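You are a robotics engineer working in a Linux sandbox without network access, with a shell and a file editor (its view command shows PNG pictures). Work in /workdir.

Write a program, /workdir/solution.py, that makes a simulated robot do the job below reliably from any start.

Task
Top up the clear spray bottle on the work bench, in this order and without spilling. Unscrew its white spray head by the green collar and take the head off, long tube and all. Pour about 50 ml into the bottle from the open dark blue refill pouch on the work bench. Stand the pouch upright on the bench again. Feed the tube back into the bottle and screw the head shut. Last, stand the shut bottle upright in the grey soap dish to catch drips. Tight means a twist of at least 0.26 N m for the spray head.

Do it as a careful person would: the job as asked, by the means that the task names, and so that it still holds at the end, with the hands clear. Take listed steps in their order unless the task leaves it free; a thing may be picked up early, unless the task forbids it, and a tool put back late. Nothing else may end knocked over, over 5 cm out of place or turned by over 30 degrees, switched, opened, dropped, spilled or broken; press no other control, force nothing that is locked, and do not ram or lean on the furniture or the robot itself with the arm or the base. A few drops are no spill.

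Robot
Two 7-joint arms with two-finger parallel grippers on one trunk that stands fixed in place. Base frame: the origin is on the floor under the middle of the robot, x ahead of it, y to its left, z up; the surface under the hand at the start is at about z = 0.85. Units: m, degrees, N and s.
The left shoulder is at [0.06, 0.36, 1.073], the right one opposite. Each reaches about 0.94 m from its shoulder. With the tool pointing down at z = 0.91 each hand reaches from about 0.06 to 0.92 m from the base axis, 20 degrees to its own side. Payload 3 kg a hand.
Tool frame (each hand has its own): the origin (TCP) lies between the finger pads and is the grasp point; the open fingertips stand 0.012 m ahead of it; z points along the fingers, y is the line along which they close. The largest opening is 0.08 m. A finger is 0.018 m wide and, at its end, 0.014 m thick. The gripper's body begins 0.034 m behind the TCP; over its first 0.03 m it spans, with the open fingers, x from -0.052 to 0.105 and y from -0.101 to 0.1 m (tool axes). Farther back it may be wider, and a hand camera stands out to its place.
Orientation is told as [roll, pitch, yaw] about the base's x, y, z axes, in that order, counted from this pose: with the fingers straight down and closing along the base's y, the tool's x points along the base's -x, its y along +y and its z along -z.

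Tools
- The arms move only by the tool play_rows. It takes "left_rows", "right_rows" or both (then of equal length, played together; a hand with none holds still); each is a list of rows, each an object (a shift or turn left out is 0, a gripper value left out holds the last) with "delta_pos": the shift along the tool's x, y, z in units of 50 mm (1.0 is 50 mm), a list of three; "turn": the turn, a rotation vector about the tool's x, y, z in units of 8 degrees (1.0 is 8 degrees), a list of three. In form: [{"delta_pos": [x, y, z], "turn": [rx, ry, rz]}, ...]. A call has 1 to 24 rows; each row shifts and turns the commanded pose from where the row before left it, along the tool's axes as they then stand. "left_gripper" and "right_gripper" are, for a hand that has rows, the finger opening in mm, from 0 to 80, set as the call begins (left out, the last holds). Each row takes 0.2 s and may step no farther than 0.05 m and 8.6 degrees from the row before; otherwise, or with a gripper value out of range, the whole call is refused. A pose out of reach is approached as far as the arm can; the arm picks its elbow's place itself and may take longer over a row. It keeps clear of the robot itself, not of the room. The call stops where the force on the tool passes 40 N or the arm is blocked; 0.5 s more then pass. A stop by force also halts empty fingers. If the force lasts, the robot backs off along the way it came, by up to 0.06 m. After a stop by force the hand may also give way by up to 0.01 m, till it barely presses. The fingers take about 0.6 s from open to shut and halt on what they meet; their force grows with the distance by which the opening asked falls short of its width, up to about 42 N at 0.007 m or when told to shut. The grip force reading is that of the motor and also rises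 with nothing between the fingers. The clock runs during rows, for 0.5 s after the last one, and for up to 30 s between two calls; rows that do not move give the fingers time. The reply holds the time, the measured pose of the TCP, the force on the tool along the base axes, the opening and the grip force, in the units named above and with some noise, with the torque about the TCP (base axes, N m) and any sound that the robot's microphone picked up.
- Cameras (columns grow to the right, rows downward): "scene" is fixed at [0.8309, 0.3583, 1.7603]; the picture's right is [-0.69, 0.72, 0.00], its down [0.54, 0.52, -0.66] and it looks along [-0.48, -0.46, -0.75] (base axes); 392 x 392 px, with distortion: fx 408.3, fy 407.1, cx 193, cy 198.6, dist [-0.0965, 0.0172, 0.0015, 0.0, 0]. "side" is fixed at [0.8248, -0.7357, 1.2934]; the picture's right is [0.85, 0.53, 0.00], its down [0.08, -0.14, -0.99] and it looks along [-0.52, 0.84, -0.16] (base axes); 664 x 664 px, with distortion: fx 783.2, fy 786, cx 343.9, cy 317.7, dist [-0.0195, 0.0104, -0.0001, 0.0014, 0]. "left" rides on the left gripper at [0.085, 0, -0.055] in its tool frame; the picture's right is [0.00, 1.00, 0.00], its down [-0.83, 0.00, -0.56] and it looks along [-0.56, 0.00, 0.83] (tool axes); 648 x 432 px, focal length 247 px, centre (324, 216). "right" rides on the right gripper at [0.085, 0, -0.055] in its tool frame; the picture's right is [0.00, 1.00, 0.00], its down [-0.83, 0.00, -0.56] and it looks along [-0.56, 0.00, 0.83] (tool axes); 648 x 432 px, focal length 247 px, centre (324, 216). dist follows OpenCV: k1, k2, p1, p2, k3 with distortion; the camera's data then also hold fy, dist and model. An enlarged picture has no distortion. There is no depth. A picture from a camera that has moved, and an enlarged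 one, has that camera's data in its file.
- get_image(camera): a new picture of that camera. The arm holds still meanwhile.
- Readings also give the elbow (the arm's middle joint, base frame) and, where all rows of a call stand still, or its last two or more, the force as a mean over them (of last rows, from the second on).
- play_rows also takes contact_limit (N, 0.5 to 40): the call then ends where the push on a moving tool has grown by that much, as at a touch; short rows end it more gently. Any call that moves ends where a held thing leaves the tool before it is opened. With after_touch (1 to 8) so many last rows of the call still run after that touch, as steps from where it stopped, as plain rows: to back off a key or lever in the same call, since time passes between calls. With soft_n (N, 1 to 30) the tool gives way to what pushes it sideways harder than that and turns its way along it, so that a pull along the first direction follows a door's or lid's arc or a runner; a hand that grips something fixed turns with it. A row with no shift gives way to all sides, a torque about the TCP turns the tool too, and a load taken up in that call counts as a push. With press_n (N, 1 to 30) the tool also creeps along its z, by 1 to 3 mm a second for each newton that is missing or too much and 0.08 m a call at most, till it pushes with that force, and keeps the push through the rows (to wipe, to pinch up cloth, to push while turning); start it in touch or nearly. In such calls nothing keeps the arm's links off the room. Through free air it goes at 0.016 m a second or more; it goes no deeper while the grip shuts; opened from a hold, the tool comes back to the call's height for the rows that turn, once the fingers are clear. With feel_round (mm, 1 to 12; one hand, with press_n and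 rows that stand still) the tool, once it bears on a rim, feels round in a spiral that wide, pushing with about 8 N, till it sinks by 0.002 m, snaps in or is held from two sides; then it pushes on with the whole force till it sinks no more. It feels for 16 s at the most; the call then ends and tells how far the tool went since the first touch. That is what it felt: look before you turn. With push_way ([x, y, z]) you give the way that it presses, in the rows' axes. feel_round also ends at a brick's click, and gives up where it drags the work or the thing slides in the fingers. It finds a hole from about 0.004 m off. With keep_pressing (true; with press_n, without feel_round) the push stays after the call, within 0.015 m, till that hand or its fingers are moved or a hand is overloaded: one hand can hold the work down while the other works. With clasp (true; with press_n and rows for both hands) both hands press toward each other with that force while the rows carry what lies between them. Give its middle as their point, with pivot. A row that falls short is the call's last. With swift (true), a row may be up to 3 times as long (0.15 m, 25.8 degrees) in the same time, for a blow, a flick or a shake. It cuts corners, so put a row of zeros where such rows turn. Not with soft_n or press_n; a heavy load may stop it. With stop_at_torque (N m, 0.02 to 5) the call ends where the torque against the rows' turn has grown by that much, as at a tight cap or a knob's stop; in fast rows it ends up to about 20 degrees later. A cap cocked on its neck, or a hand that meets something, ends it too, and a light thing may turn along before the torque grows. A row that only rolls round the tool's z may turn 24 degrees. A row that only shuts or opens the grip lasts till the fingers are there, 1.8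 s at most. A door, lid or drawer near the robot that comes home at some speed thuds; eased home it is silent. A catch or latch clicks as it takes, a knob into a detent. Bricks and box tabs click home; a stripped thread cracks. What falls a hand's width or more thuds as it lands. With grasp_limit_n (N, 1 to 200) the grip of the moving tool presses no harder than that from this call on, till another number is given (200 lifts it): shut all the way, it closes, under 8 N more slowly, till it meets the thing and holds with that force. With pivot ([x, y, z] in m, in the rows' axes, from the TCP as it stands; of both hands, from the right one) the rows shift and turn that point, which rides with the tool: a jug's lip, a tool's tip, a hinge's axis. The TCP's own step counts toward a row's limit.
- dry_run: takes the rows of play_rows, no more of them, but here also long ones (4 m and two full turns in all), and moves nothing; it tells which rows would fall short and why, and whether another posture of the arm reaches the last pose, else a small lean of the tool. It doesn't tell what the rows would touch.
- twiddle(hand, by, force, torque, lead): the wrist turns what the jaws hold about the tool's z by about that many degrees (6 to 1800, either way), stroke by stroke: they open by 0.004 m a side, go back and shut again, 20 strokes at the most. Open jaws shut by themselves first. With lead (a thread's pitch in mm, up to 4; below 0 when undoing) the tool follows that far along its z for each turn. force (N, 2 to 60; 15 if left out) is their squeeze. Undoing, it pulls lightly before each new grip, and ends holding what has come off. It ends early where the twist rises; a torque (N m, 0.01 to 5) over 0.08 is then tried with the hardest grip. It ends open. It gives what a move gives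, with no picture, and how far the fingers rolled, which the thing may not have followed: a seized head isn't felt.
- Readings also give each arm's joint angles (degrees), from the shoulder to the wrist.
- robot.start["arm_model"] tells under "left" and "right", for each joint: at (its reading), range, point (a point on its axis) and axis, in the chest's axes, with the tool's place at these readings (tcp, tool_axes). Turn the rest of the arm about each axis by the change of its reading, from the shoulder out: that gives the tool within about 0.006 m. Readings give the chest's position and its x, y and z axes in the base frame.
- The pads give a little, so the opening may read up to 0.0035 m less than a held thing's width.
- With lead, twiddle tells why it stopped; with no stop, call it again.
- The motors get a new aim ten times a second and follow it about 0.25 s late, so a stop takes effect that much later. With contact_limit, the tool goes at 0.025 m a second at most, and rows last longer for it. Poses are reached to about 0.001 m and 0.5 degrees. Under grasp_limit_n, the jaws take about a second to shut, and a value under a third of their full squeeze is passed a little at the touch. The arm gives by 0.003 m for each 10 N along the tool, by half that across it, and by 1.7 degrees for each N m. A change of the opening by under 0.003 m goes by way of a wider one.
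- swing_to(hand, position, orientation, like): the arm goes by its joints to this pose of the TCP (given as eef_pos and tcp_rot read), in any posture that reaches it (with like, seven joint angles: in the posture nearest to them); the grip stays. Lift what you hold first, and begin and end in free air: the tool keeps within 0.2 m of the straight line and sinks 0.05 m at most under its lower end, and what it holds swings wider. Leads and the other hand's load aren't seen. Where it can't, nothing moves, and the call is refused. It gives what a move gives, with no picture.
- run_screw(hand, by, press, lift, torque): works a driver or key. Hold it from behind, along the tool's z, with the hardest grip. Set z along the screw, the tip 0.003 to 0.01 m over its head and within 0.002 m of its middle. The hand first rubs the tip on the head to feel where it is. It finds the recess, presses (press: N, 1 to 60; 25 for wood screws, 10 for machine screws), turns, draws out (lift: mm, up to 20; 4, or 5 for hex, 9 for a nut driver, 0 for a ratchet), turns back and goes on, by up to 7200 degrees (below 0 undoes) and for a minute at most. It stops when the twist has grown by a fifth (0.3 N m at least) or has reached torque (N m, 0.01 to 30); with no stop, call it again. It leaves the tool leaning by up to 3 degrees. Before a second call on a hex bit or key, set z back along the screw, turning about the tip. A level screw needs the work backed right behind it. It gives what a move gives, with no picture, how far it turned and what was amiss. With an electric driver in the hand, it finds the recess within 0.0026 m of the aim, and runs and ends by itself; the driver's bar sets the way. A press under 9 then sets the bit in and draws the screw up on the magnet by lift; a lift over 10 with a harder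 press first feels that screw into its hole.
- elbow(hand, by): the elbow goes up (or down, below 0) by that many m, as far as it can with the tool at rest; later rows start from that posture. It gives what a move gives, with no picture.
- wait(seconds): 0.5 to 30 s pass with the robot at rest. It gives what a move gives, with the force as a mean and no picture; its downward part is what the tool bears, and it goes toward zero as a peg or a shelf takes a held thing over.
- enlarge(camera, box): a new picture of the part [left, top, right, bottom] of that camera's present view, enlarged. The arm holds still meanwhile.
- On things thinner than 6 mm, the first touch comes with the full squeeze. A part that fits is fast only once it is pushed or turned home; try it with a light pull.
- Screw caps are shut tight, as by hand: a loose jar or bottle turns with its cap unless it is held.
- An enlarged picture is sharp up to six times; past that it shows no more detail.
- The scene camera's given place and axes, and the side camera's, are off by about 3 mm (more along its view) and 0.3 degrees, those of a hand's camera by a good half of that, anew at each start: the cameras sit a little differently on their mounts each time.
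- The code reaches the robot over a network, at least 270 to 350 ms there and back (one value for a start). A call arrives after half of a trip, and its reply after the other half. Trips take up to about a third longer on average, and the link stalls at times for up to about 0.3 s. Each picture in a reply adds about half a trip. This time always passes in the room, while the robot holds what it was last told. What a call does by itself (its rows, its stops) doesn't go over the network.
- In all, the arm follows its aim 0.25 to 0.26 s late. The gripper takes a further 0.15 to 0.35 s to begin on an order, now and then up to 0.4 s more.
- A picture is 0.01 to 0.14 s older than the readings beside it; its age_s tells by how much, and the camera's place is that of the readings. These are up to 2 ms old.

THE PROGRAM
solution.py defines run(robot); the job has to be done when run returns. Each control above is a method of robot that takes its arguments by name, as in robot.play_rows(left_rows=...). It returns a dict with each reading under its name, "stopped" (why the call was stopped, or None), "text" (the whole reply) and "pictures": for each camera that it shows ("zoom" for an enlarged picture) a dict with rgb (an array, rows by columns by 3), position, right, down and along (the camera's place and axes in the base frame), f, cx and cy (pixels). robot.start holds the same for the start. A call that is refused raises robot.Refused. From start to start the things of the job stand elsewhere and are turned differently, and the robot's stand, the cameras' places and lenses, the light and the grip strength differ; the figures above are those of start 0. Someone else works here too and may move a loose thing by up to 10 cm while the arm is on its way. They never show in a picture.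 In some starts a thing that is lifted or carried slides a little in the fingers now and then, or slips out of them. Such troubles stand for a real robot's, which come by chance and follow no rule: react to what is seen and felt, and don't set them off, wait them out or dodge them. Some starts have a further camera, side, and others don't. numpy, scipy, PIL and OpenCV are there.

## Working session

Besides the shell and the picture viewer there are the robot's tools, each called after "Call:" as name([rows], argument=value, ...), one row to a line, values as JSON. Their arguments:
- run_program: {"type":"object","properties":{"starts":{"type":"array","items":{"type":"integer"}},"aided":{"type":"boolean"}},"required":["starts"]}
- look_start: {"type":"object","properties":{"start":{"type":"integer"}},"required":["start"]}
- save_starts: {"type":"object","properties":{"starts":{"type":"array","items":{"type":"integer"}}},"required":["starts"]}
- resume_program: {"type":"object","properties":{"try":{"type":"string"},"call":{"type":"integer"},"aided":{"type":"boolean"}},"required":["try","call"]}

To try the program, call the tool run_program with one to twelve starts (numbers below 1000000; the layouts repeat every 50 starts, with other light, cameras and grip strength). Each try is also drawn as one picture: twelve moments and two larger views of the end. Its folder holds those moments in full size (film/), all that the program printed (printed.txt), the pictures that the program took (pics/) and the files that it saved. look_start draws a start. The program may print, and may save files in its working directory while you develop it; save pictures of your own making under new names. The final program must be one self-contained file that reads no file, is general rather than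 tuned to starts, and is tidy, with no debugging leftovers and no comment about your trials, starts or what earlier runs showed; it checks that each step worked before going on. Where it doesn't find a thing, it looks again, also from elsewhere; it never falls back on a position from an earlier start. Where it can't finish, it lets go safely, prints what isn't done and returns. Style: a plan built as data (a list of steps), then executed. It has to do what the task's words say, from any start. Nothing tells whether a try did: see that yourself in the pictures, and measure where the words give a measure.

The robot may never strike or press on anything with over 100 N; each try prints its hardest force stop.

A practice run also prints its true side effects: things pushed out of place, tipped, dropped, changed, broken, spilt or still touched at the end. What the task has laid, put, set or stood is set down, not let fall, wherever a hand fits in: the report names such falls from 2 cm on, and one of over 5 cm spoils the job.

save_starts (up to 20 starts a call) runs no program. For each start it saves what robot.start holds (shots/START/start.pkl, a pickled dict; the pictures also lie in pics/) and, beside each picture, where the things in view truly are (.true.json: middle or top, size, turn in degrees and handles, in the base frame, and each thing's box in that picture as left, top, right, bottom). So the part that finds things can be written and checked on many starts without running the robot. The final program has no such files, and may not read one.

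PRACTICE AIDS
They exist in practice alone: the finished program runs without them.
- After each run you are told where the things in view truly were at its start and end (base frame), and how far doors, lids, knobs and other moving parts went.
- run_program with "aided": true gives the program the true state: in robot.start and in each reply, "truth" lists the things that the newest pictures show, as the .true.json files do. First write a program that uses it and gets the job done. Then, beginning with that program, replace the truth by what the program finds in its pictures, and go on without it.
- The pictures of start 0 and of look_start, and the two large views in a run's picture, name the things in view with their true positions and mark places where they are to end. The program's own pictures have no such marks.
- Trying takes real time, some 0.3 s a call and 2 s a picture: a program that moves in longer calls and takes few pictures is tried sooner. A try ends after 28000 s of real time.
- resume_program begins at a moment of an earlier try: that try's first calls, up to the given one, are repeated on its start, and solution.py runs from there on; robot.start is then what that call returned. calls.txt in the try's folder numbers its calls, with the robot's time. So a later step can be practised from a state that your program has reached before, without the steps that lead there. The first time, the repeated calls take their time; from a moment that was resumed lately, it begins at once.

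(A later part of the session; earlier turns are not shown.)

Call:
run_program(starts=[1338,1300,1306,1312,1316,1323,1327,1333], aided=true)

```text
start 1338: the program ran to its end; ended at 992 s after 518 calls; force stops 0; side effects: none; picture: runs/034_start1338/film.png
truly, at the start (base frame, m): spray bottle middle [0.43, 0.148, 0.969], turned -90.0 degrees; open refill pouch middle [0.488, -0.044, 0.975], turned 167.0 degrees; bench top top [0.585, -0.02, 0.85], turned -90.0 degrees; soap dish middle [0.554, 0.169, 0.862], turned 3.0 degrees; spray nozzle middle [0.43, 0.1, 1.12], turned to 90.0 degrees (shut 0.0, open 90.0); spray head middle [0.43, 0.147, 0.999], turned -90.0 degrees; trigger middle [0.43, 0.114, 1.088], turned to -0.0 degrees (shut 0.0, open 19.0); soda crystals tub middle [0.87, 0.33, 1.405], turned -89.0 degrees; lid middle [0.87, 0.33, 1.466], turned -89.0 degrees
truly, at the end (base frame, m): spray bottle middle [0.553, 0.166, 0.978], turned 6.0 degrees; open refill pouch middle [0.39, -0.413, 0.975], turned 81.0 degrees; bench top top [0.585, -0.02, 0.85], turned -90.0 degrees; soap dish middle [0.554, 0.169, 0.862], turned 3.0 degrees; spray head middle [0.554, 0.166, 1.009], turned 0.0 degrees; spray nozzle middle [0.601, 0.167, 1.129], turned to 90.0 degrees (shut 0.0, open 90.0); trigger middle [0.587, 0.167, 1.098], turned to -0.0 degrees (shut 0.0, open 19.0)
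truly, parts that move: spray nozzle turns from 0 (shut) to 90 (open) degrees: 90 at the start, 90 to 90 on the way, 90 at the end; trigger turns from 0 (shut) to 19 (open) degrees: -0 at the start, -0 to -0 on the way, -0 at the end; middle bench drawer slides from 0 (shut) to 340 (open) mm: 0 at the start, 0 to 0 on the way, 0 at the end; right bench drawer slides from 0 (shut) to 340 (open) mm: 0 at the start, 0 to 0 on the way, 0 at the end; soap dispenser pump slides from 0 (shut) to 13 (open) mm: -0 at the start, -0 to -0 on the way, -0 at the end
9 NUDGE park_pouch pouch [-0.095 -0.024]
12 Setback: the pouch is not seen where it was expected.
37 NUDGE centre_bottle bottle [-0.005  0.092]
40 Setback: the spray head is not seen where it was expected.
151 NUDGE take_pouch pouch [0.067 0.072]
153 Setback: the pouch is not seen where it was expected.
163 NUDGE take_pouch bottle [-0.058 -0.013]
172 Setback: the liquid in the bottle is not to be seen.
272 NUDGE feed_tube bottle [-0.06   0.043]
278 Setback: the bottle's neck is not seen where it was expected.
408 NUDGE into_dish bottle [-0.027  0.068]
411 Setback: the spray head is not seen where it was expected.
427 NUDGE into_dish dish [0.065 0.074]
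518 Done: poured about 50 ml.

start 1300: the program ran to its end; ended at 1004 s after 503 calls; force stops 0; side effects: none; picture: runs/034_start1300/film.png
truly, at the start (base frame, m): spray bottle middle [0.462, 0.1, 0.969], turned -90.0 degrees; open refill pouch middle [0.446, -0.179, 0.975], turned 166.0 degrees; bench top top [0.585, -0.02, 0.85], turned -90.0 degrees; soap dish middle [0.612, 0.061, 0.862], turned 53.0 degrees; spray head middle [0.462, 0.099, 0.999], turned -90.0 degrees; spray nozzle middle [0.462, 0.052, 1.12], turned to 90.0 degrees (shut 0.0, open 90.0); trigger middle [0.462, 0.066, 1.088], turned to -0.0 degrees (shut 0.0, open 19.0)
truly, at the end (base frame, m): spray bottle middle [0.612, 0.057, 0.978], turned -122.0 degrees; open refill pouch middle [0.401, -0.416, 0.975], turned 82.0 degrees; bench top top [0.585, -0.02, 0.85], turned -90.0 degrees; soap dish middle [0.612, 0.061, 0.862], turned 53.0 degrees
truly, parts that move: spray nozzle turns from 0 (shut) to 90 (open) degrees: 90 at the start, 90 to 90 on the way, 90 at the end; trigger turns from 0 (shut) to 19 (open) degrees: -0 at the start, -0 to -0 on the way, -0 at the end; middle bench drawer slides from 0 (shut) to 340 (open) mm: 0 at the start, 0 to 0 on the way, 0 at the end; right bench drawer slides from 0 (shut) to 340 (open) mm: 0 at the start, 0 to 0 on the way, 0 at the end
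9 NUDGE park_pouch pouch [-0.026  0.038]
12 Setback: the pouch is not seen where it was expected.
36 NUDGE centre_bottle bottle [-0.097 -0.018]
39 Setback: the spray head is not seen where it was expected.
149 NUDGE take_pouch pouch [-0.06   0.035]
151 Setback: the pouch is not seen where it was expected.
161 NUDGE take_pouch bottle [-0.059  0.017]
170 Setback: the liquid in the bottle is not to be seen.
270 NUDGE feed_tube bottle [-0.048 -0.006]
276 Setback: the bottle's neck is not seen where it was expected.
402 NUDGE into_dish bottle [-0.041  0.081]
405 Setback: the spray head is not seen where it was expected.
421 NUDGE into_dish dish [-0.015  0.088]
503 Done: poured about 51 ml.

start 1306: the program ran to its end; ended at 1015 s after 512 calls; force stops 0; side effects: none; picture: runs/034_start1306/film.png
truly, at the start (base frame, m): spray bottle middle [0.43, 0.11, 0.969], turned -90.0 degrees; open refill pouch middle [0.349, -0.292, 0.975], turned 41.0 degrees; bench top top [0.585, -0.07, 0.85], turned -90.0 degrees; soap dish middle [0.518, -0.037, 0.862], turned 1.0 degrees; spray nozzle middle [0.43, 0.062, 1.12], turned to 90.0 degrees (shut 0.0, open 90.0); spray head middle [0.43, 0.109, 0.999], turned -90.0 degrees; trigger middle [0.43, 0.076, 1.088], turned to -0.0 degrees (shut 0.0, open 19.0); mouthwash bottle middle [0.87, -0.11, 1.448], turned -89.0 degrees; lid middle [0.87, -0.24, 1.39], turned -80.0 degrees; clay mask jar middle [0.87, -0.24, 1.367], turned -80.0 degrees
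truly, at the end (base frame, m): spray bottle middle [0.519, -0.04, 0.978], turned -18.0 degrees; open refill pouch middle [0.391, -0.395, 0.975], turned 81.0 degrees; bench top top [0.585, -0.07, 0.85], turned -90.0 degrees; soap dish middle [0.518, -0.037, 0.862], turned 1.0 degrees
truly, parts that move: spray nozzle turns from 0 (shut) to 90 (open) degrees: 90 at the start, 90 to 90 on the way, 90 at the end; trigger turns from 0 (shut) to 19 (open) degrees: -0 at the start, -0 to -0 on the way, -0 at the end; middle bench drawer slides from 0 (shut) to 340 (open) mm: 0 at the start, 0 to 0 on the way, 0 at the end; right bench drawer slides from 0 (shut) to 340 (open) mm: 0 at the start, 0 to 0 on the way, 0 at the end; left bench drawer slides from 0 (shut) to 340 (open) mm: 0 at the start, 0 to 0 on the way, 0 at the end
9 NUDGE park_pouch pouch [-0.015 -0.09 ]
12 Setback: the pouch is not seen where it was expected.
36 NUDGE centre_bottle bottle [0.045 0.004]
40 Setback: the spray head is not seen where it was expected.
151 NUDGE take_pouch pouch [ 0.033 -0.03 ]
153 Setback: the pouch is not seen where it was expected.
163 NUDGE take_pouch bottle [-0.05   0.068]
172 Setback: the liquid in the bottle is not to be seen.
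272 NUDGE feed_tube bottle [0.042 0.001]
278 Setback: the bottle's neck is not seen where it was expected.
419 NUDGE into_dish bottle [0.003 0.085]
422 Setback: the spray head is not seen where it was expected.
438 NUDGE into_dish dish [0.011 0.057]
512 Done: poured about 51 ml.

start 1312: the program ran to its end; ended at 1098 s after 555 calls; force stops 0; side effects: none; picture: runs/034_start1312/film.png
truly, at the start (base frame, m): spray bottle middle [0.368, 0.1, 0.969], turned -90.0 degrees; open refill pouch middle [0.41, -0.22, 0.975], turned -94.0 degrees; bench top top [0.585, -0.02, 0.85], turned -90.0 degrees; soap dish middle [0.437, -0.025, 0.862], turned -8.0 degrees; spray head middle [0.368, 0.099, 0.999], turned -90.0 degrees; spray nozzle middle [0.368, 0.052, 1.12], turned to 90.0 degrees (shut 0.0, open 90.0); trigger middle [0.368, 0.066, 1.088], turned to -0.0 degrees (shut 0.0, open 19.0); shower gel bottle middle [0.87, 0.06, 1.43], turned -98.0 degrees; clay mask jar middle [0.87, -0.19, 1.367], turned -80.0 degrees; lid middle [0.87, -0.19, 1.39], turned -80.0 degrees; mouthwash bottle middle [0.87, -0.06, 1.448], turned -89.0 degrees
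truly, at the end (base frame, m): spray bottle middle [0.436, -0.026, 0.978], turned -17.0 degrees; open refill pouch middle [0.361, -0.372, 0.975], turned 82.0 degrees; bench top top [0.585, -0.02, 0.85], turned -90.0 degrees; soap dish middle [0.437, -0.025, 0.862], turned -8.0 degrees; spray nozzle middle [0.481, -0.042, 1.129], turned to 90.0 degrees (shut 0.0, open 90.0)
truly, parts that move: spray nozzle turns from 0 (shut) to 90 (open) degrees: 90 at the start, 90 to 90 on the way, 90 at the end; trigger turns from 0 (shut) to 19 (open) degrees: -0 at the start, -0 to -0 on the way, -0 at the end; middle bench drawer slides from 0 (shut) to 340 (open) mm: 0 at the start, 0 to 0 on the way, 0 at the end; right bench drawer slides from 0 (shut) to 340 (open) mm: 0 at the start, 0 to 0 on the way, 0 at the end; left bench drawer slides from 0 (shut) to 340 (open) mm: 0 at the start, 0 to 0 on the way, 0 at the end; soap dispenser pump slides from 0 (shut) to 13 (open) mm: -0 at the start, -0 to -0 on the way, -0 at the end
9 NUDGE park_pouch pouch [-0.099 -0.015]
12 Setback: the pouch is not seen where it was expected.
38 NUDGE centre_bottle bottle [0.061 0.032]
41 Setback: the spray head is not seen where it was expected.
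152 NUDGE take_pouch pouch [ 0.022 -0.05 ]
154 Setback: the pouch is not seen where it was expected.
164 NUDGE take_pouch bottle [0.045 0.054]
173 Setback: the liquid in the bottle is not to be seen.
273 NUDGE feed_tube bottle [0.046 0.073]
279 Setback: the bottle's neck is not seen where it was expected.
463 NUDGE into_dish bottle [0.072 0.021]
466 Setback: the spray head is not seen where it was expected.
482 NUDGE into_dish dish [0.016 0.088]
555 Done: poured about 51 ml.

start 1316: the program ran to its end; ended at 585 s after 263 calls; force stops 0; side effects: none; picture: runs/034_start1316/film.png
truly, at the start (base frame, m): spray bottle middle [0.626, -0.05, 0.969], turned -90.0 degrees; open refill pouch middle [0.578, -0.176, 0.975], turned 163.0 degrees; bench top top [0.835, -0.17, 0.85], turned -90.0 degrees; soap dish middle [0.669, 0.145, 0.862], turned -8.0 degrees; spray head middle [0.626, -0.051, 0.999], turned -90.0 degrees; spray nozzle middle [0.626, -0.098, 1.12], turned to 90.0 degrees (shut 0.0, open 90.0); trigger middle [0.626, -0.084, 1.088], turned to -0.0 degrees (shut 0.0, open 19.0)
truly, at the end (base frame, m): spray bottle middle [0.569, 0.048, 0.969], turned -89.0 degrees; open refill pouch middle [0.56, -0.419, 0.975], turned 81.0 degrees; bench top top [0.835, -0.17, 0.85], turned -90.0 degrees; soap dish middle [0.669, 0.145, 0.862], turned -8.0 degrees; utility room light switch middle [0.214, 0.633, 1.203], turned to 7.0 degrees (shut -7.0, open 7.0); bathroom light switch middle [0.187, 0.633, 1.203], turned to 7.0 degrees (shut -7.0, open 7.0)
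truly, parts that move: spray nozzle turns from 0 (shut) to 90 (open) degrees: 90 at the start, 90 to 90 on the way, 90 at the end; trigger turns from 0 (shut) to 19 (open) degrees: -0 at the start, -0 to -0 on the way, -0 at the end; utility room light switch turns from -7 (shut) to 7 (open) degrees: 7 at the start, 7 to 7 on the way, 7 at the end; bathroom light switch turns from -7 (shut) to 7 (open) degrees: 7 at the start, 7 to 7 on the way, 7 at the end; middle bench drawer slides from 0 (shut) to 340 (open) mm: 0 at the start, 0 to 0 on the way, 0 at the end; left bench drawer slides from 0 (shut) to 340 (open) mm: 0 at the start, 0 to 0 on the way, 0 at the end; right bench drawer slides from 0 (shut) to 340 (open) mm: 0 at the start, 0 to 0 on the way, 0 at the end
11 Setback: the spray head is not seen where it was expected.
22 Setback: the spray head is not seen where it was expected.
49 NUDGE park_pouch pouch [ 0.064 -0.038]
52 Setback: the pouch is not seen where it was expected.
76 NUDGE centre_bottle bottle [ 0.036 -0.037]
79 Setback: the spray head is not seen where it was expected.
193 NUDGE take_pouch pouch [-0.02   0.084]
195 Setback: the pouch is not seen where it was expected.
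205 NUDGE take_pouch bottle [-0.002 -0.078]
214 Setback: the liquid in the bottle is not to be seen.
233 Setback: the right hand cannot reach its goal.
240 Setback: the right hand cannot reach its goal.
247 Setback: the right hand cannot reach its goal.
254 Setback: the right hand cannot reach its goal.
254 Not done: pour from the pouch into the bottle; stand the pouch on the bench again; feed the tube back into the bottle; screw the spray head shut; stand the bottle in the soap dish; take the hands away

start 1323: the program ran to its end; ended at 1115 s after 599 calls; force stops 0; side effects: none; picture: runs/034_start1323/film.png
truly, at the start (base frame, m): spray bottle middle [0.63, 0.145, 0.969], turned -90.0 degrees; open refill pouch middle [0.609, -0.297, 0.975], turned -91.0 degrees; bench top top [0.785, 0.08, 0.85], turned -90.0 degrees; soap dish middle [0.722, 0.058, 0.862], turned -95.0 degrees; spray nozzle middle [0.63, 0.097, 1.12], turned to 90.0 degrees (shut 0.0, open 90.0); spray head middle [0.63, 0.145, 0.999], turned -90.0 degrees; trigger middle [0.63, 0.112, 1.088], turned to -0.0 degrees (shut 0.0, open 19.0)
truly, at the end (base frame, m): spray bottle middle [0.724, 0.057, 0.978], turned -84.0 degrees; open refill pouch middle [0.509, -0.412, 0.975], turned 82.0 degrees; bench top top [0.785, 0.08, 0.85], turned -90.0 degrees; soap dish middle [0.722, 0.058, 0.862], turned -95.0 degrees
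truly, parts that move: spray nozzle turns from 0 (shut) to 90 (open) degrees: 90 at the start, 90 to 90 on the way, 90 at the end; trigger turns from 0 (shut) to 19 (open) degrees: -0 at the start, -0 to -0 on the way, -0 at the end; right bench drawer slides from 0 (shut) to 340 (open) mm: 0 at the start, 0 to 0 on the way, 0 at the end; middle bench drawer slides from 0 (shut) to 340 (open) mm: 0 at the start, 0 to 0 on the way, 0 at the end
9 NUDGE park_pouch pouch [-0.019  0.084]
12 Setback: the pouch is not seen where it was expected.
38 NUDGE centre_bottle bottle [ 0.063 -0.03 ]
41 Setback: the spray head is not seen where it was expected.
155 NUDGE take_pouch pouch [-0.068  0.056]
157 Setback: the pouch is not seen where it was expected.
167 NUDGE take_pouch bottle [0.089 0.015]
176 Setback: the liquid in the bottle is not to be seen.
276 NUDGE feed_tube bottle [0.03  0.046]
282 Setback: the bottle's neck is not seen where it was expected.
442 NUDGE into_dish bottle [0.042 0.022]
445 Setback: the spray head is not seen where it was expected.
461 NUDGE into_dish dish [-0.084 -0.023]
514 Setback: the soap dish is not seen near where it was.
599 Done: poured about 51 ml.

start 1327: the program ran to its end; ended at 1053 s after 527 calls; force stops 0; side effects: none; picture: runs/034_start1327/film.png
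truly, at the start (base frame, m): spray bottle middle [0.48, 0.13, 0.969], turned -90.0 degrees; open refill pouch middle [0.503, -0.058, 0.975], turned 95.0 degrees; bench top top [0.635, -0.02, 0.85], turned -90.0 degrees; soap dish middle [0.713, 0.021, 0.862], turned -2.0 degrees; spray nozzle middle [0.48, 0.082, 1.12], turned to 90.0 degrees (shut 0.0, open 90.0); spray head middle [0.48, 0.13, 0.999], turned -90.0 degrees; trigger middle [0.48, 0.097, 1.088], turned to -0.0 degrees (shut 0.0, open 19.0)
truly, at the end (base frame, m): spray bottle middle [0.713, 0.019, 0.978], turned 4.0 degrees; open refill pouch middle [0.401, -0.415, 0.975], turned 76.0 degrees; bench top top [0.635, -0.02, 0.85], turned -90.0 degrees; soap dish middle [0.713, 0.021, 0.862], turned -2.0 degrees
truly, parts that move: spray nozzle turns from 0 (shut) to 90 (open) degrees: 90 at the start, 90 to 90 on the way, 90 at the end; trigger turns from 0 (shut) to 19 (open) degrees: -0 at the start, -0 to -0 on the way, -0 at the end; middle bench drawer slides from 0 (shut) to 340 (open) mm: 0 at the start, 0 to 0 on the way, 0 at the end; right bench drawer slides from 0 (shut) to 340 (open) mm: 0 at the start, 0 to 0 on the way, 0 at the end
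26 NUDGE park_pouch pouch [ 0.058 -0.012]
29 Setback: the pouch is not seen where it was expected.
53 NUDGE centre_bottle bottle [ 0.079 -0.03 ]
57 Setback: the spray head is not seen where it was expected.
168 NUDGE take_pouch pouch [-0.015 -0.04 ]
170 Setback: the pouch is not seen where it was expected.
180 NUDGE take_pouch bottle [ 0.03  -0.057]
189 Setback: the liquid in the bottle is not to be seen.
283 NUDGE feed_tube bottle [-0.016  0.043]
289 Setback: the bottle's neck is not seen where it was expected.
424 NUDGE into_dish bottle [0.013 0.042]
427 Setback: the spray head is not seen where it was expected.
443 NUDGE into_dish dish [-0.016  0.053]
527 Done: poured about 49 ml.

start 1333: the program ran to its end; ended at 612 s after 259 calls; force stops 0; side effects: none; picture: runs/034_start1333/film.png
truly, at the start (base frame, m): spray bottle middle [0.48, 0.025, 0.969], turned -90.0 degrees; open refill pouch middle [0.415, -0.126, 0.975], turned 101.0 degrees; bench top top [0.635, -0.02, 0.85], turned -90.0 degrees; soap dish middle [0.72, 0.03, 0.862], turned -74.0 degrees; spray head middle [0.48, 0.025, 0.999], turned -90.0 degrees; spray nozzle middle [0.48, -0.023, 1.12], turned to 90.0 degrees (shut 0.0, open 90.0); trigger middle [0.48, -0.008, 1.088], turned to -0.0 degrees (shut 0.0, open 19.0)
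truly, at the end (base frame, m): spray bottle middle [0.449, 0.047, 0.969], turned -89.0 degrees; open refill pouch middle [0.4, -0.421, 0.975], turned 80.0 degrees; bench top top [0.635, -0.02, 0.85], turned -90.0 degrees; soap dish middle [0.72, 0.03, 0.862], turned -74.0 degrees
truly, parts that move: spray nozzle turns from 0 (shut) to 90 (open) degrees: 90 at the start, 90 to 90 on the way, 90 at the end; trigger turns from 0 (shut) to 19 (open) degrees: -0 at the start, -0 to -0 on the way, -0 at the end; middle bench drawer slides from 0 (shut) to 340 (open) mm: 0 at the start, 0 to 0 on the way, 0 at the end; right bench drawer slides from 0 (shut) to 340 (open) mm: 0 at the start, 0 to 0 on the way, 0 at the end; junior shampoo bottle flip lid turns from 0 (shut) to 150 (open) degrees: -0 at the start, -0 to -0 on the way, -0 at the end
26 NUDGE park_pouch pouch [-0.059 -0.018]
29 Setback: the pouch is not seen where it was expected.
52 NUDGE centre_bottle bottle [0.05 0.07]
56 Setback: the spray head is not seen where it was expected.
166 NUDGE take_pouch pouch [-0.044 -0.002]
168 Setback: the pouch is not seen where it was expected.
178 NUDGE take_pouch bottle [-0.083  0.045]
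187 Setback: the liquid in the bottle is not to be seen.
205 Setback: a move of the left hand was stopped: stopped in row 11 (left hand): the held thing left the tool; the commanded pose is now the measured one.
225 Setback: the bottle, the pouch and the dish are not all seen standing on the bench.
241 Setback: the bottle, the pouch and the dish are not all seen standing on the bench.
257 Setback: the bottle, the pouch and the dish are not all seen standing on the bench.
257 Not done: pour from the pouch into the bottle; stand the pouch on the bench again; feed the tube back into the bottle; screw the spray head shut; stand the bottle in the soap dish; take the hands away
```

```bash
cd /workdir; cat dev/ev.py; python3 dev/ev.py 034/1316 1 50 | cut -c1-200; echo; python3 dev/ev.py 034/1316 214 242 q | cut -c1-200
```

```text
import sys,re,glob
# ev.py run from to [fields]  : compact events. fields: F force, T torque, q joints, b,h,p,d truths
run=glob.glob('/workdir/runs/'+sys.argv[1].replace('/','_start'))[0]; a,b=int(sys.argv[2]),int(sys.argv[3]); fl=sys.argv[4] if len(sys.argv)>4 else 'F'
n=0
for l in open(run+'/events.txt'):
    w=l.split()
    if w and w[0].isdigit(): n=int(w[0])
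    if not a<=n<=b: continue
    for k,p in dict(F=r' F\[.*?\]',T=r' T\[.*?\]',q=r' q\[.*?\]',b=r' ottle\[.*?\] y\S+ t\S+',h=r'  head\[.*?\] y\S+ t\S+',p=r' pouch\[.*?\] y\S+ t\S+',d=r'  dish\[.*?\] y\S+ t\S+',g=r' g-?\d+\.\d+').items():
        if k not in fl: l=re.sub(p,'',l)
    l=re.sub(r'; the commanded pose is now the measured one|\{\} |_gripper|stopped in |\'','',l).replace(', ',','); l=re.sub(r'(?<![0-9])0\.','.',l)
    print(re.sub(' +',' ',l.strip())[:260])
1 2.5 {left: 80} L [.3604,.3792,1.419] F[.6,.3,1.7] w.0799 |
3 4.9 {right: 80} R [.3602,-.3595,1.4201] F[-.4,.2,.2] w.0799 |
5 7.9 {left: 80} L [.3599,.1409,1.4202] F[.4,.4,.4] w.0799 |
7 10.7 {right: 80} R [.3598,-.14,1.4195] F[-.3,-.4,-.1] w.0799 |
SEE head [0,1,2,3] [.6261,-.0507,201.5857,.0] .34 err [.1,.3] -68
SEE bottle [0,1,2,3] [.6246,-.0516,259.8383,.0] .16 err [-1.4,-1.6] -10
SEE pouch [0,1,2,3] [.5785,-.1769,163.0356,.0] .45 err [.5,-.9] 0
SEE dish [0,1,2,3] [.6683,.143,-6.3362,.0] .43 err [-.7,-2.0] 2
== make_room 8
9 20.1 {right: 80} R [.3634,-.3606,1.4212] F[.3,.3,-.7] w.0799 |
10 24.1 L [.5267,.0502,1.2477] F[-.1,.7,.7] w.0799 |
SEE head [4] [.6268,-.049,269.4972,.0] .28 err [.8,2.0] -1
>> Setback: the spray head is not seen where it was expected.
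12 29.3 {left: 80} L [.3617,.3817,1.4203] F[.6,1.1,-.4] w.0799 |
14 31.5 {right: 80} R [.3601,-.3592,1.4196] F[-.3,.0,.2] w.0799 |
16 34.5 {left: 80} L [.3607,.1395,1.4198] F[.7,-.7,-.6] w.0799 |
18 37.2 {right: 80} R [.3587,-.138,1.4198] F[.4,-.2,.6] w.0799 |
SEE head [5,6,7,8] [.626,-.0506,201.5783,.0] .34 err [.0,.4] -68
SEE bottle [5,6,7,8] [.6249,-.0517,259.9414,.0] .16 err [-1.1,-1.7] -10
SEE pouch [5,6,7,8] [.5782,-.1771,163.1223,.0] .45 err [.2,-1.1] 0
SEE dish [5,6,7,8] [.6683,.1435,173.8819,.0] .43 err [-.7,-1.5] -178
== make_room 19
20 45.5 {right: 80} R [.3563,-.3609,1.4179] F[-.5,.2,-.2] w.0799 |
21 49.5 L [.5243,.051,1.2499] F[.8,-.3,.0] w.0799 |
SEE head [9] [.6268,-.0492,269.5878,.0] .27 err [.8,1.8] 0
>> Setback: the spray head is not seen where it was expected.
23 54.4 {left: 80} L [.3598,.3774,1.4185] F[-.5,-1.0,.6] w.0799 |
25 56.4 {right: 80} R [.3592,-.3607,1.4191] F[.1,.1,.0] w.0799 |
27 59.3 {left: 80} L [.3602,.1404,1.4214] F[.4,-.4,-.7] w.0799 |
29 62.1 {right: 80} R [.3608,-.14,1.4196] F[-.1,.0,-.4] w.0799 |
SEE head [10,11,12,13] [.6255,-.0504,269.9665,.0] .34 err [-.5,.6] 0
SEE bottle [10,11,12,13] [.6243,-.0518,264.2835,.0] .18 err [-1.7,-1.8] -6
SEE pouch [10,11,12,13] [.5782,-.1769,163.1318,.0] .45 err [.2,-.9] 0
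SEE dish [10,11,12,13] [.6688,.143,-6.053,.0] .44 err [-.2,-2.0] 2
== make_room 30
31 70.4 {right: 80} R [.3608,-.3598,1.419] F[.2,.2,.2] w.0799 |
32 74.5 L [.5245,.0497,1.251] F[-.6,.0,.2] w.0799 |
SEE head [14] [.6268,-.0493,269.8583,.0] .3 err [.8,1.7] 0
34 dry every row is in reach
35 78.5 L [.6386,.03,1.0774] F[-.8,-.3,.1] w.0799 |
36 79.7 {hand: left,by: .05400000000000005} L [.6388,.0302,1.0778] F[-1.0,.0,-.1] w.0799 |
SEE collar [15] [.6259,-.0479,269.8583,.0] .45 err [-.1,3.1] 0
38 83.1 {left: 48} L [.6263,-.0479,1.0798] F[.0,.1,.4] w.048 |
39 84.8 {left: 0,grasp_limit_n: 200} L [.6265,-.0477,1.0798] F[.6,-.2,-.3] w.0325 |
40 86.6 L [.6262,-.0487,1.1112] F[-.8,.4,-.3] w.0325 |
41 88.5 L [.6507,.0091,1.1093] F[.2,-.9,-.6] w.0325 |
42 92.2 {contact_limit: 2.5} L [.6501,.0082,1.0855] F[.1,-.3,-.2] w.0325 |
43 94.4 {contact_limit: 2.5} L [.6507,.0105,1.0799] F[.2,.5,-.1] w.0325 STOP row 7 (left hand): the force on the tool changed by as much as was asked; the commanded pose now lies on the rows line,as f
44 96.1 {left: 48,grasp_limit_n: 200} L [.65,.0099,1.0796] F[.6,-.2,.2] w.0475 |
45 97.5 L [.6505,.0107,1.082] F[.3,.2,-.7] w.0475 |
46 wait L F[-.05,.04,-.17] R F[.1,-.22,.1]
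47 100.9 L [.6637,.0885,1.0811] F[.5,.0,.4] w.0475 |
SEE collar [16] [.6501,.0099,269.8918,.0] .41 err [.1,1.9] 0
49 106.6 {left: 80} L [.3591,.3813,1.417] F[-.4,-.2,-.2] w.0795 |
>> NUDGE park_pouch pouch [ .064 -.038]
== park_pouch 49
50 dry every row is in reach

215 467.0 R [.5543,-.4615,1.1226] w.0019 q[-53,13,18,117,69,108,48] |
216 471.1 {contact_limit: 2.5} R [.5554,-.4604,1.0947] w.0019 q[-52,16,18,118,68,106,45] |
217 473.9 {contact_limit: 2.5} R [.5541,-.4607,1.0811] w.0019 q[-52,17,17,118,67,106,44] STOP row 10 (right hand): the force on the tool changed by as much as was asked; the commanded pose now lies on
218 475.6 {right: 34,grasp_limit_n: 200} R [.5541,-.4608,1.0811] w.0339 q[-52,17,17,118,67,106,44] |
219 477.0 R [.5549,-.4613,1.0835] w.0339 q[-52,17,17,118,67,106,44] |
220 wait L R
221 480.5 R [.5427,-.5397,1.0818] w.0339 q[-56,23,13,108,62,112,45] |
SEE pouch [52] [.5615,-.4184,83.3811,.0] .43 err [1.5,.6] 2
223 486.6 L [.5289,.3148,1.3457] w.0328 q[-5,21,-15,78,80,154,73] |
224 490.7 L [.528,.2311,1.1293] w.0325 q[6,25,-14,98,59,135,42] |
225 496.2 {right: 80} R [.3598,-.3605,1.4204] w.0794 q[-38,-28,22,88,9,128,-15] |
227 498.9 {right: 80} R [.3597,-.1404,1.42] w.0794 q[-39,-26,45,78,23,129,15] |
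229 501.5 {right: 80} R [.5008,-.2018,1.4218] w.0794 q[-30,15,65,51,-10,131,30] |
SEE bottle [53,54,55] [.5669,.0457,101.6182,.0] .27 err [-2.1,-2.3] -169
SEE bottle [53,54,55] [.5669,.0458,282.1884,.0] .26 err [-2.1,-2.2] 11
SEE pouch [53,54,55] [.5606,-.4205,80.9968,.0] .49 err [.6,-1.5] 0
SEE dish [53,54,55] [.6646,.1421,171.4482,.0] .38 err [-4.4,-2.9] 179
== hold_head_aside 230
231 511.8 L [.5249,.2327,1.3453] w.0322 q[2,16,-12,84,80,144,73] |
232 515.6 L [.5283,.3061,1.1319] w.0322 q[0,28,-16,93,54,142,38] |
== park_pouch 232
== sight_neck 232
233 517.5 R [.5184,-.1697,1.3902] w.0794 q[-5,28,47,33,-5,141,47] |
>> Setback: the right hand cannot reach its goal.
234 520.1 {right: 80} R [.3579,-.3659,1.4201] w.0794 q[-35,-28,20,88,8,127,-14] |
236 522.8 {right: 80} R [.3623,-.1392,1.4204] w.0794 q[-34,-23,44,77,21,128,18] |
238 525.4 {right: 80} R [.5015,-.2021,1.4204] w.0794 q[-27,13,58,52,-7,130,28] |
SEE bottle [56,57,58] [.567,.0455,283.0356,.0] .28 err [-2.0,-2.5] 12
SEE pouch [56,57,58] [.5609,-.4206,81.194,.0] .49 err [.9,-1.6] 0
SEE dish [56,57,58] [.6649,.1418,171.2949,.0] .36 err [-4.1,-3.2] 179
== hold_head_aside 239
== park_pouch 239
== sight_neck 239
240 531.5 R [.5218,-.1641,1.382] w.0794 q[-3,34,52,26,-8,144,54] |
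>> Setback: the right hand cannot reach its goal.
241 533.9 {right: 80} R [.3617,-.3619,1.4199] w.0794 q[-32,-27,19,88,7,127,-12] |
```

```bash
cd /workdir; python3 dev/ev.py 034/1333 150 212 FThg | cut -c1-250
```

```text
151 323.4 {left: 48} L [.4499,.0493,1.0824] F[.1,-.4,-.2] T[.01,-.01,.0] w.0483 g.1 | head[.45,.047,1.003] y-67.0 t0
152 325.5 {left: 0,grasp_limit_n: 200} L [.4494,.0492,1.0824] F[.5,1.0,.0] T[.05,-.07,-.04] w.0324 g41.2 | head[.449,.047,1.003] y-67.0 t0
153 329.3 {stop_at_torque: .8} L [.4493,.049,1.0832] F[-2.7,-1.2,1.0] T[-.01,.05,.02] w.0324 g40.9 R [.4417,.0328,.9607] F[1.9,1.0,3.0] T[.07,.04,-.08] w.0498 g32.4 | head[.451,.047,1.004] y-17.0 t0
154 333.8 {contact_limit: 10} L [.4497,.0488,1.1128] F[.6,.8,-1.0] T[-.01,.01,.02] w.0324 g41.4 | head[.452,.047,1.033] y-17.0 t0
== take_head_off 154
155 339.4 L [.4466,.0496,1.3444] F[.2,-.6,.1] T[-.02,.01,.01] w.0324 g40.7 | head[.448,.048,1.265] y-17.0 t0
156 343.9 L [.4213,.2394,1.3444] F[-.4,.3,-.6] T[-.01,-.02,.0] w.0324 g40.7 | head[.421,.237,1.265] y-75.0 t0
157 348.4 L [.4114,.3092,1.1289] F[-.2,-.5,-.2] T[.04,-.02,-.01] w.0324 g41.0 | head[.41,.307,1.049] y-97.0 t0
158 351.2 R [.4492,.0307,.9607] F[-1.6,-1.2,4.9] T[.14,.1,.04] w.0498 g32.2 | head[.41,.307,1.049] y-97.0 t0
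159 353.3 {right: 80,grasp_limit_n: 200} R [.4492,.0306,.9606] F[-.2,-.3,.8] T[.0,.03,-.01] w.0799 g.0 | head[.41,.307,1.049] y-97.0 t0
160 354.8 R [.4492,.0307,.9624] F[.4,.4,-.3] T[.01,.0,.0] w.0799 g.0 | head[.41,.307,1.049] y-97.0 t0
161 wait L F[.03,.05,-.11] T[.01,.05,-.01] R F[-.13,.07,-.16] T[-.02,-.02,.01]
162 359.4 R [.4483,-.0322,1.083] F[.0,-.1,-1.0] T[.03,.01,.0] w.0799 g.1 | head[.41,.307,1.049] y-97.0 t0
== hold_head_aside 162
== park_pouch 162
== sight_neck 162
163 361.9 R [.4888,-.0213,1.1097] F[.3,.8,.0] T[-.01,.0,.01] w.0799 g.0 | head[.41,.307,1.049] y-97.0 t0
165 365.2 R [.4097,-.0211,1.1093] F[.3,.7,.3] T[-.02,.0,.02] w.0799 g.1 | head[.41,.307,1.049] y-97.0 t0
SEE neck [30,31] [.4499,.0466,709.8097,.0] .22 err [.9,-.4] 79
>> NUDGE take_pouch pouch [-.044 -.002]
== take_pouch 166
167 370.1 R [.3419,-.5024,1.2505] F[.4,.5,-.4] T[.03,.02,-.03] w.0799 g.1 | head[.41,.307,1.049] y-97.0 t0
SEE pouch [32] [.4013,-.4207,81.1972,.0] .41 err [2.3,.3] 1
>> Setback: the pouch is not seen where it was expected.
169 375.0 {right: 80} R [.3587,-.3595,1.4203] F[-.8,-.3,-.1] T[.01,-.01,.0] w.0799 g.0 | head[.41,.307,1.049] y-97.0 t0
171 377.7 {right: 80} R [.3589,-.1387,1.4202] F[.4,.6,-.1] T[.05,-.02,.03] w.0799 g.1 | head[.41,.307,1.049] y-97.0 t0
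173 380.2 {right: 80} R [.4997,-.1993,1.4202] F[.5,-.4,-.3] T[-.02,.02,.01] w.0799 g.1 | head[.41,.307,1.049] y-97.0 t0
SEE bottle [33,34,35] [.449,.0474,95.3802,.0] .31 err [.0,.4] -176
SEE pouch [33,34,35] [.3988,-.4215,80.2806,.0] .48 err [-.2,-.5] 0
SEE dish [33,34,35] [.7189,.028,285.6198,.0] .65 err [-1.1,-2.0] 0
== hold_head_aside 174
== park_pouch 174
== sight_neck 174
175 388.1 R [.4883,-.0219,1.1096] F[.7,-.7,.0] T[.0,-.02,.0] w.0799 g.0 | head[.41,.307,1.049] y-97.0 t0
177 391.4 R [.4096,-.0224,1.1102] F[-.6,.0,.4] T[-.01,.03,-.01] w.0799 g.1 | head[.41,.307,1.049] y-97.0 t0
SEE neck [36,37] [.4499,.047,709.8097,.0] .21 err [.9,-.0] 79
>> NUDGE take_pouch bottle [-.083 .045]
== take_pouch 178
179 396.3 R [.3839,-.4999,1.2498] F[-.2,.5,-.4] T[-.01,-.04,.03] w.0799 g.0 | head[.41,.307,1.049] y-97.0 t0
SEE pouch [38] [.4,-.4208,80.274,.0] .54 err [1.0,.2] 0
181 400.2 R [.3789,-.5414,1.0831] F[.3,.1,.5] T[-.02,.01,.03] w.0799 g.2 | head[.41,.307,1.049] y-97.0 t0
SEE pouch [39] [.401,-.4188,81.1396,.0] .41 err [2.0,2.2] 1
SEE pouch [38,39] [.4002,-.4202,80.3103,.0] .47 err [1.2,.8] 0
183 404.3 {right: 34} R [.3923,-.4631,1.0824] F[.3,-.1,.4] T[-.01,.03,-.01] w.0342 g.0 | head[.41,.307,1.049] y-97.0 t0
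184 405.9 {right: 0,grasp_limit_n: 200} R [.3924,-.4632,1.0823] F[.2,-1.4,-.3] T[-.01,-.04,.0] w.0018 g41.2 | head[.41,.307,1.049] y-97.0 t0
185 408.0 R [.3915,-.4623,1.1224] F[-.1,.6,-1.3] T[-.09,.03,.02] w.0018 g40.8 | head[.41,.307,1.049] y-97.0 t0
SEE seat 40 [.1,1.3,.3] 1.28
== pour 186
>> Setback: the liquid in the bottle is not to be seen.
188 410.5 R [.3916,-.4622,1.1222] F[.2,.0,-1.8] T[-.05,.0,-.01] w.0018 g41.1 | head[.41,.307,1.049] y-97.0 t0
189 414.6 {contact_limit: 2.5} R [.3926,-.4624,1.0949] F[-.9,.1,-1.9] T[-.05,.0,.0] w.0018 g40.7 | head[.41,.307,1.049] y-97.0 t0
190 417.2 {contact_limit: 2.5} R [.3924,-.463,1.0823] F[-.4,-.6,-.6] T[-.01,.01,.01] w.0018 g41.2 STOP row 9 (right hand): the force on the tool changed by as much as was asked; the commanded pose now lies on the rows line,as far along as the tool go
191 418.8 {right: 34,grasp_limit_n: 200} R [.3925,-.4629,1.0823] F[-.2,.4,.4] T[.0,-.04,-.02] w.0337 g.0 | head[.41,.307,1.049] y-97.0 t0
192 420.3 R [.3927,-.4627,1.086] F[.0,.5,-.5] T[-.01,.01,.0] w.0337 g.0 | head[.41,.307,1.049] y-97.0 t0
193 wait L F[-.34,.06,-.3] T[.02,-.02,.03] R F[-.14,.29,-.08] T[.0,-.01,.0]
194 423.6 R [.3791,-.541,1.0817] F[.9,.3,.0] T[.01,.02,.0] w.0337 g.0 | head[.41,.307,1.049] y-97.0 t0
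SEE pouch [42] [.4015,-.4188,81.429,.0] .41 err [1.5,2.2] 1
196 429.6 L [.4072,.3106,1.3449] F[.1,.0,-.2] T[.01,.03,.03] w.0328 g40.4 | head[.446,.351,1.281] y-84.0 t48
197 433.6 L [.3282,.354,1.13] F[.2,-.2,-.3] T[.02,.0,.02] w.0328 g41.4 | head[.367,.394,1.066] y-84.0 t48
198 439.1 {right: 80} R [.3597,-.3588,1.4201] F[-.5,-.8,.5] T[-.01,-.01,-.03] w.08 g.1 | head[.367,.394,1.066] y-84.0 t48
200 441.9 {right: 80} R [.36,-.1385,1.4196] F[-.2,.4,.2] T[.0,.02,-.01] w.08 g.1 | head[.367,.394,1.066] y-84.0 t48
202 444.4 {right: 80} R [.4992,-.1992,1.42] F[-.7,.5,-.6] T[.01,-.01,-.04] w.08 g.1 | head[.367,.395,1.066] y-84.0 t48
SEE bottle [43,44,45] [.4489,.0474,95.7964,.0] .33 err [-.1,.4] -175
SEE bottle [43,44,45] [.4488,.0475,637.2292,.0] .31 err [-.2,.5] 6
SEE pouch [43,44,45] [.399,-.4211,80.5944,.0] .49 err [-1.0,-.1] 1
SEE dish [43,44,45] [.7187,.0277,-74.7703,.0] .64 err [-1.3,-2.3] -1
== hold_head_aside 203
204 453.9 L [.3243,.3553,1.3441] F[-.3,.9,-.6] T[.0,.0,-.02] w.0328 g41.2 | head[.363,.395,1.28] y-84.0 t48
205 456.9 L [.4105,.3096,1.2616] F[.4,-.5,-1.0] T[.0,-.01,-.05] w.0 g28.9 STOP row 11 (left hand): the held thing left the tool {heard: thud} | head[.363,.395,1.28] y-84.0 t48
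>> Setback: a move of the left hand was stopped: row 11 (left hand): the held thing left the tool.
206 458.6 {left: 48,grasp_limit_n: 200} L [.41,.3098,1.2622] F[-.2,.6,.8] T[.02,-.02,-.01] w.0477 g.1 | head[.363,.395,1.28] y-84.0 t48
207 460.0 L [.4099,.3097,1.2657] F[.0,-.2,1.1] T[.0,.01,-.01] w.0477 g.0 | head[.363,.395,1.28] y-84.0 t48
208 wait L F[.04,-.15,.04] T[.01,-.02,-.03] R F[.03,.02,.14] T[-.03,-.02,.01]
209 463.3 L [.4666,.3673,1.2614] F[.4,.0,-1.2] T[.01,.0,-.01] w.0477 g.0 | head[.363,.395,1.28] y-84.0 t48
210 466.9 {left: 80} L [.3588,.3808,1.4211] F[-.4,.8,-.6] T[.01,-.01,-.05] w.0797 g.0 | head[.363,.395,1.28] y-84.0 t48
212 469.7 {right: 80} R [.3588,-.3606,1.4199] F[-.2,-.2,.0] T[-.02,.0,.01] w.08 g.0 | head[.363,.395,1.28] y-84.0 t48
```

View /workdir/runs/034_start1333/film.png

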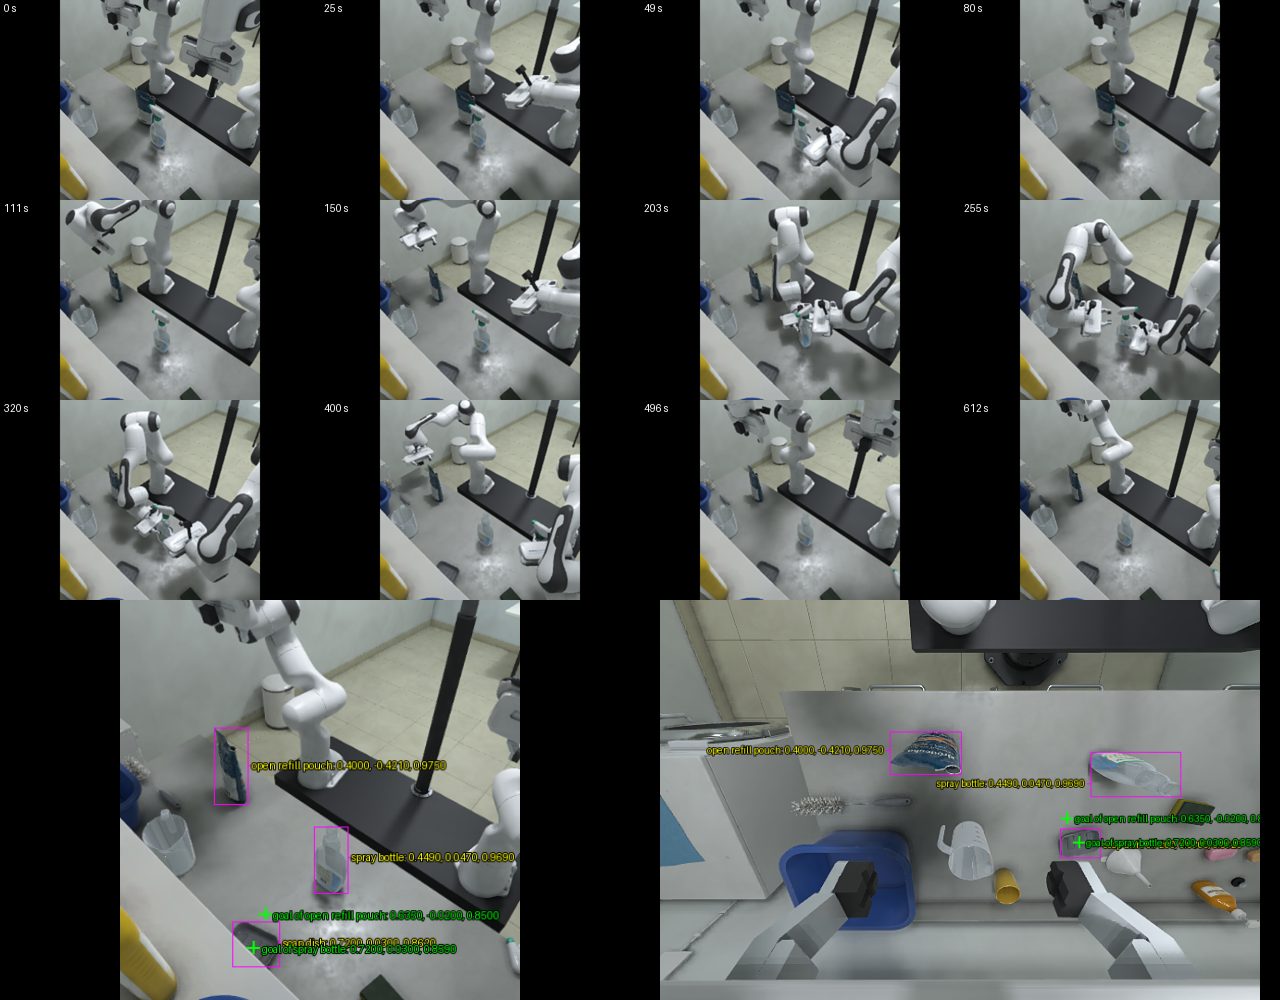

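```bash
cd /workdir; cat dev/slides.py; ls runs | wc -l; python3 dev/slides.py '0[123]*' 2>&1 | cut -c1-220 | head -70
```

```text
import sys,re,glob,numpy as np
# relative motion of held things, and moves of loose things
for run in sorted(glob.glob('/workdir/runs/'+sys.argv[1])):
    print(run[-11:],end=': '); prev={}; last={}; W={}
    for l in open(run+'/events.txt'):
        T={k:(np.array(eval(p)),float(y),float(t)) for k,p,y,t in re.findall(r'(ottle|head|pouch|dish)(\[.*?\]) y(\S+) t(\S+)',l)}
        if not T: continue
        n=l.split()[0]; near=set()
        for h,p,w,g in re.findall(r'([LR]) (\[.*?\]) F.*? w(\S+) g(\S+)',l):
            p=np.array(eval(p)); w=float(w); k='pouch' if 0.0005<w<0.02 else 'head' if 0.028<w<0.04 else 'ottle'
            held=float(g)>10
            if held or W.get(h): near|={k,W.get(h)}|({'head','ottle'} if {k,W.get(h)}&{'head','ottle'} else set())
            W[h]=k if held else None
            if held and k in T:
                d=np.linalg.norm(T[k][0]-p)
                if h in prev and abs(d-prev[h])>0.0025: print(f'{n}{h}:{k} slid {1000*(d-prev[h]):.0f} t{T[k][2]:.0f}',end='; ')
                prev[h]=d
            else: prev.pop(h,None)
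        for k in T:
            if k in last and k not in near and np.linalg.norm(T[k][0]-last[k][0])>0.006: print(f'{n}:{k} MOVED {np.round(1000*(T[k][0]-last[k][0]))} {T[k][1]-last[k][1]:.0f}deg',end='; ')
            last[k]=T[k]
    print()
120
010_start34: Traceback (most recent call last):
  File "/workdir/dev/slides.py", line 5, in <module>
    for l in open(run+'/events.txt'):
             ~~~~^^^^^^^^^^^^^^^^^^^
FileNotFoundError: [Errno 2] No such file or directory: '/workdir/runs/010_start34/events.txt'
```

```bash
cd /workdir; grep -l "left the tool" runs/*/events.txt runs/*/printed.txt 2>/dev/null; grep -h "left the tool" runs/*/events.txt | grep -v '>>' | cut -c1-120; grep -c thud runs/*/events.txt | grep -v ':0'
```

```text
runs/016_start0/events.txt
runs/020_start23/events.txt
runs/022_start12/events.txt
runs/027_start18/events.txt
runs/031_start60/events.txt
runs/034_start1333/events.txt
runs/016_start0/printed.txt
runs/020_start23/printed.txt
runs/027_start18/printed.txt
runs/031_start60/printed.txt
runs/034_start1333/printed.txt
17 38.0 {} R [0.3994, -0.3891, 1.1148] F[0.5, -0.4, -0.3] T[-0.03, 0.03, -0.03] w0.0002 g32.2 q[-14, -40, 8, 149, 5, 71,
16 32.4 {} R [0.5152, -0.3848, 1.1142] F[0.4, -0.6, -0.2] T[0.06, -0.03, 0.01] w0.0001 g28.1 q[7, -18, -9, 131, -3, 67, 
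149 322.7 {} L [0.4523, 0.108, 0.9598] F[0.0, 1.0, 0.5] T[-0.01, -0.01, -0.05] w0.0112 g0.0 q[45, 13, -37, 148, 103, 93,
347 741.0 {} L [0.4282, 0.1884, 1.3437] F[0.8, 0.3, 0.2] T[0.0, 0.03, -0.07] w0.0 g28.8 q[51, -43, -41, 136, 66, 74, 80]
34 71.6 {} R [0.3996, -0.4206, 1.1147] F[0.8, 1.0, 0.3] T[-0.03, 0.03, -0.01] w0.0002 g33.2 q[13, -41, -19, 148, -13, 72
205 456.9 {} L [0.4105, 0.3096, 1.2616] F[0.4, -0.5, -1.0] T[0.0, -0.01, -0.05] w0.0 g28.9 q[44, 1, -62, 112, 54, 146, 4
runs/026_start25/events.txt:1
runs/027_start18/events.txt:1
runs/027_start25/events.txt:1
runs/034_start1333/events.txt:1
```

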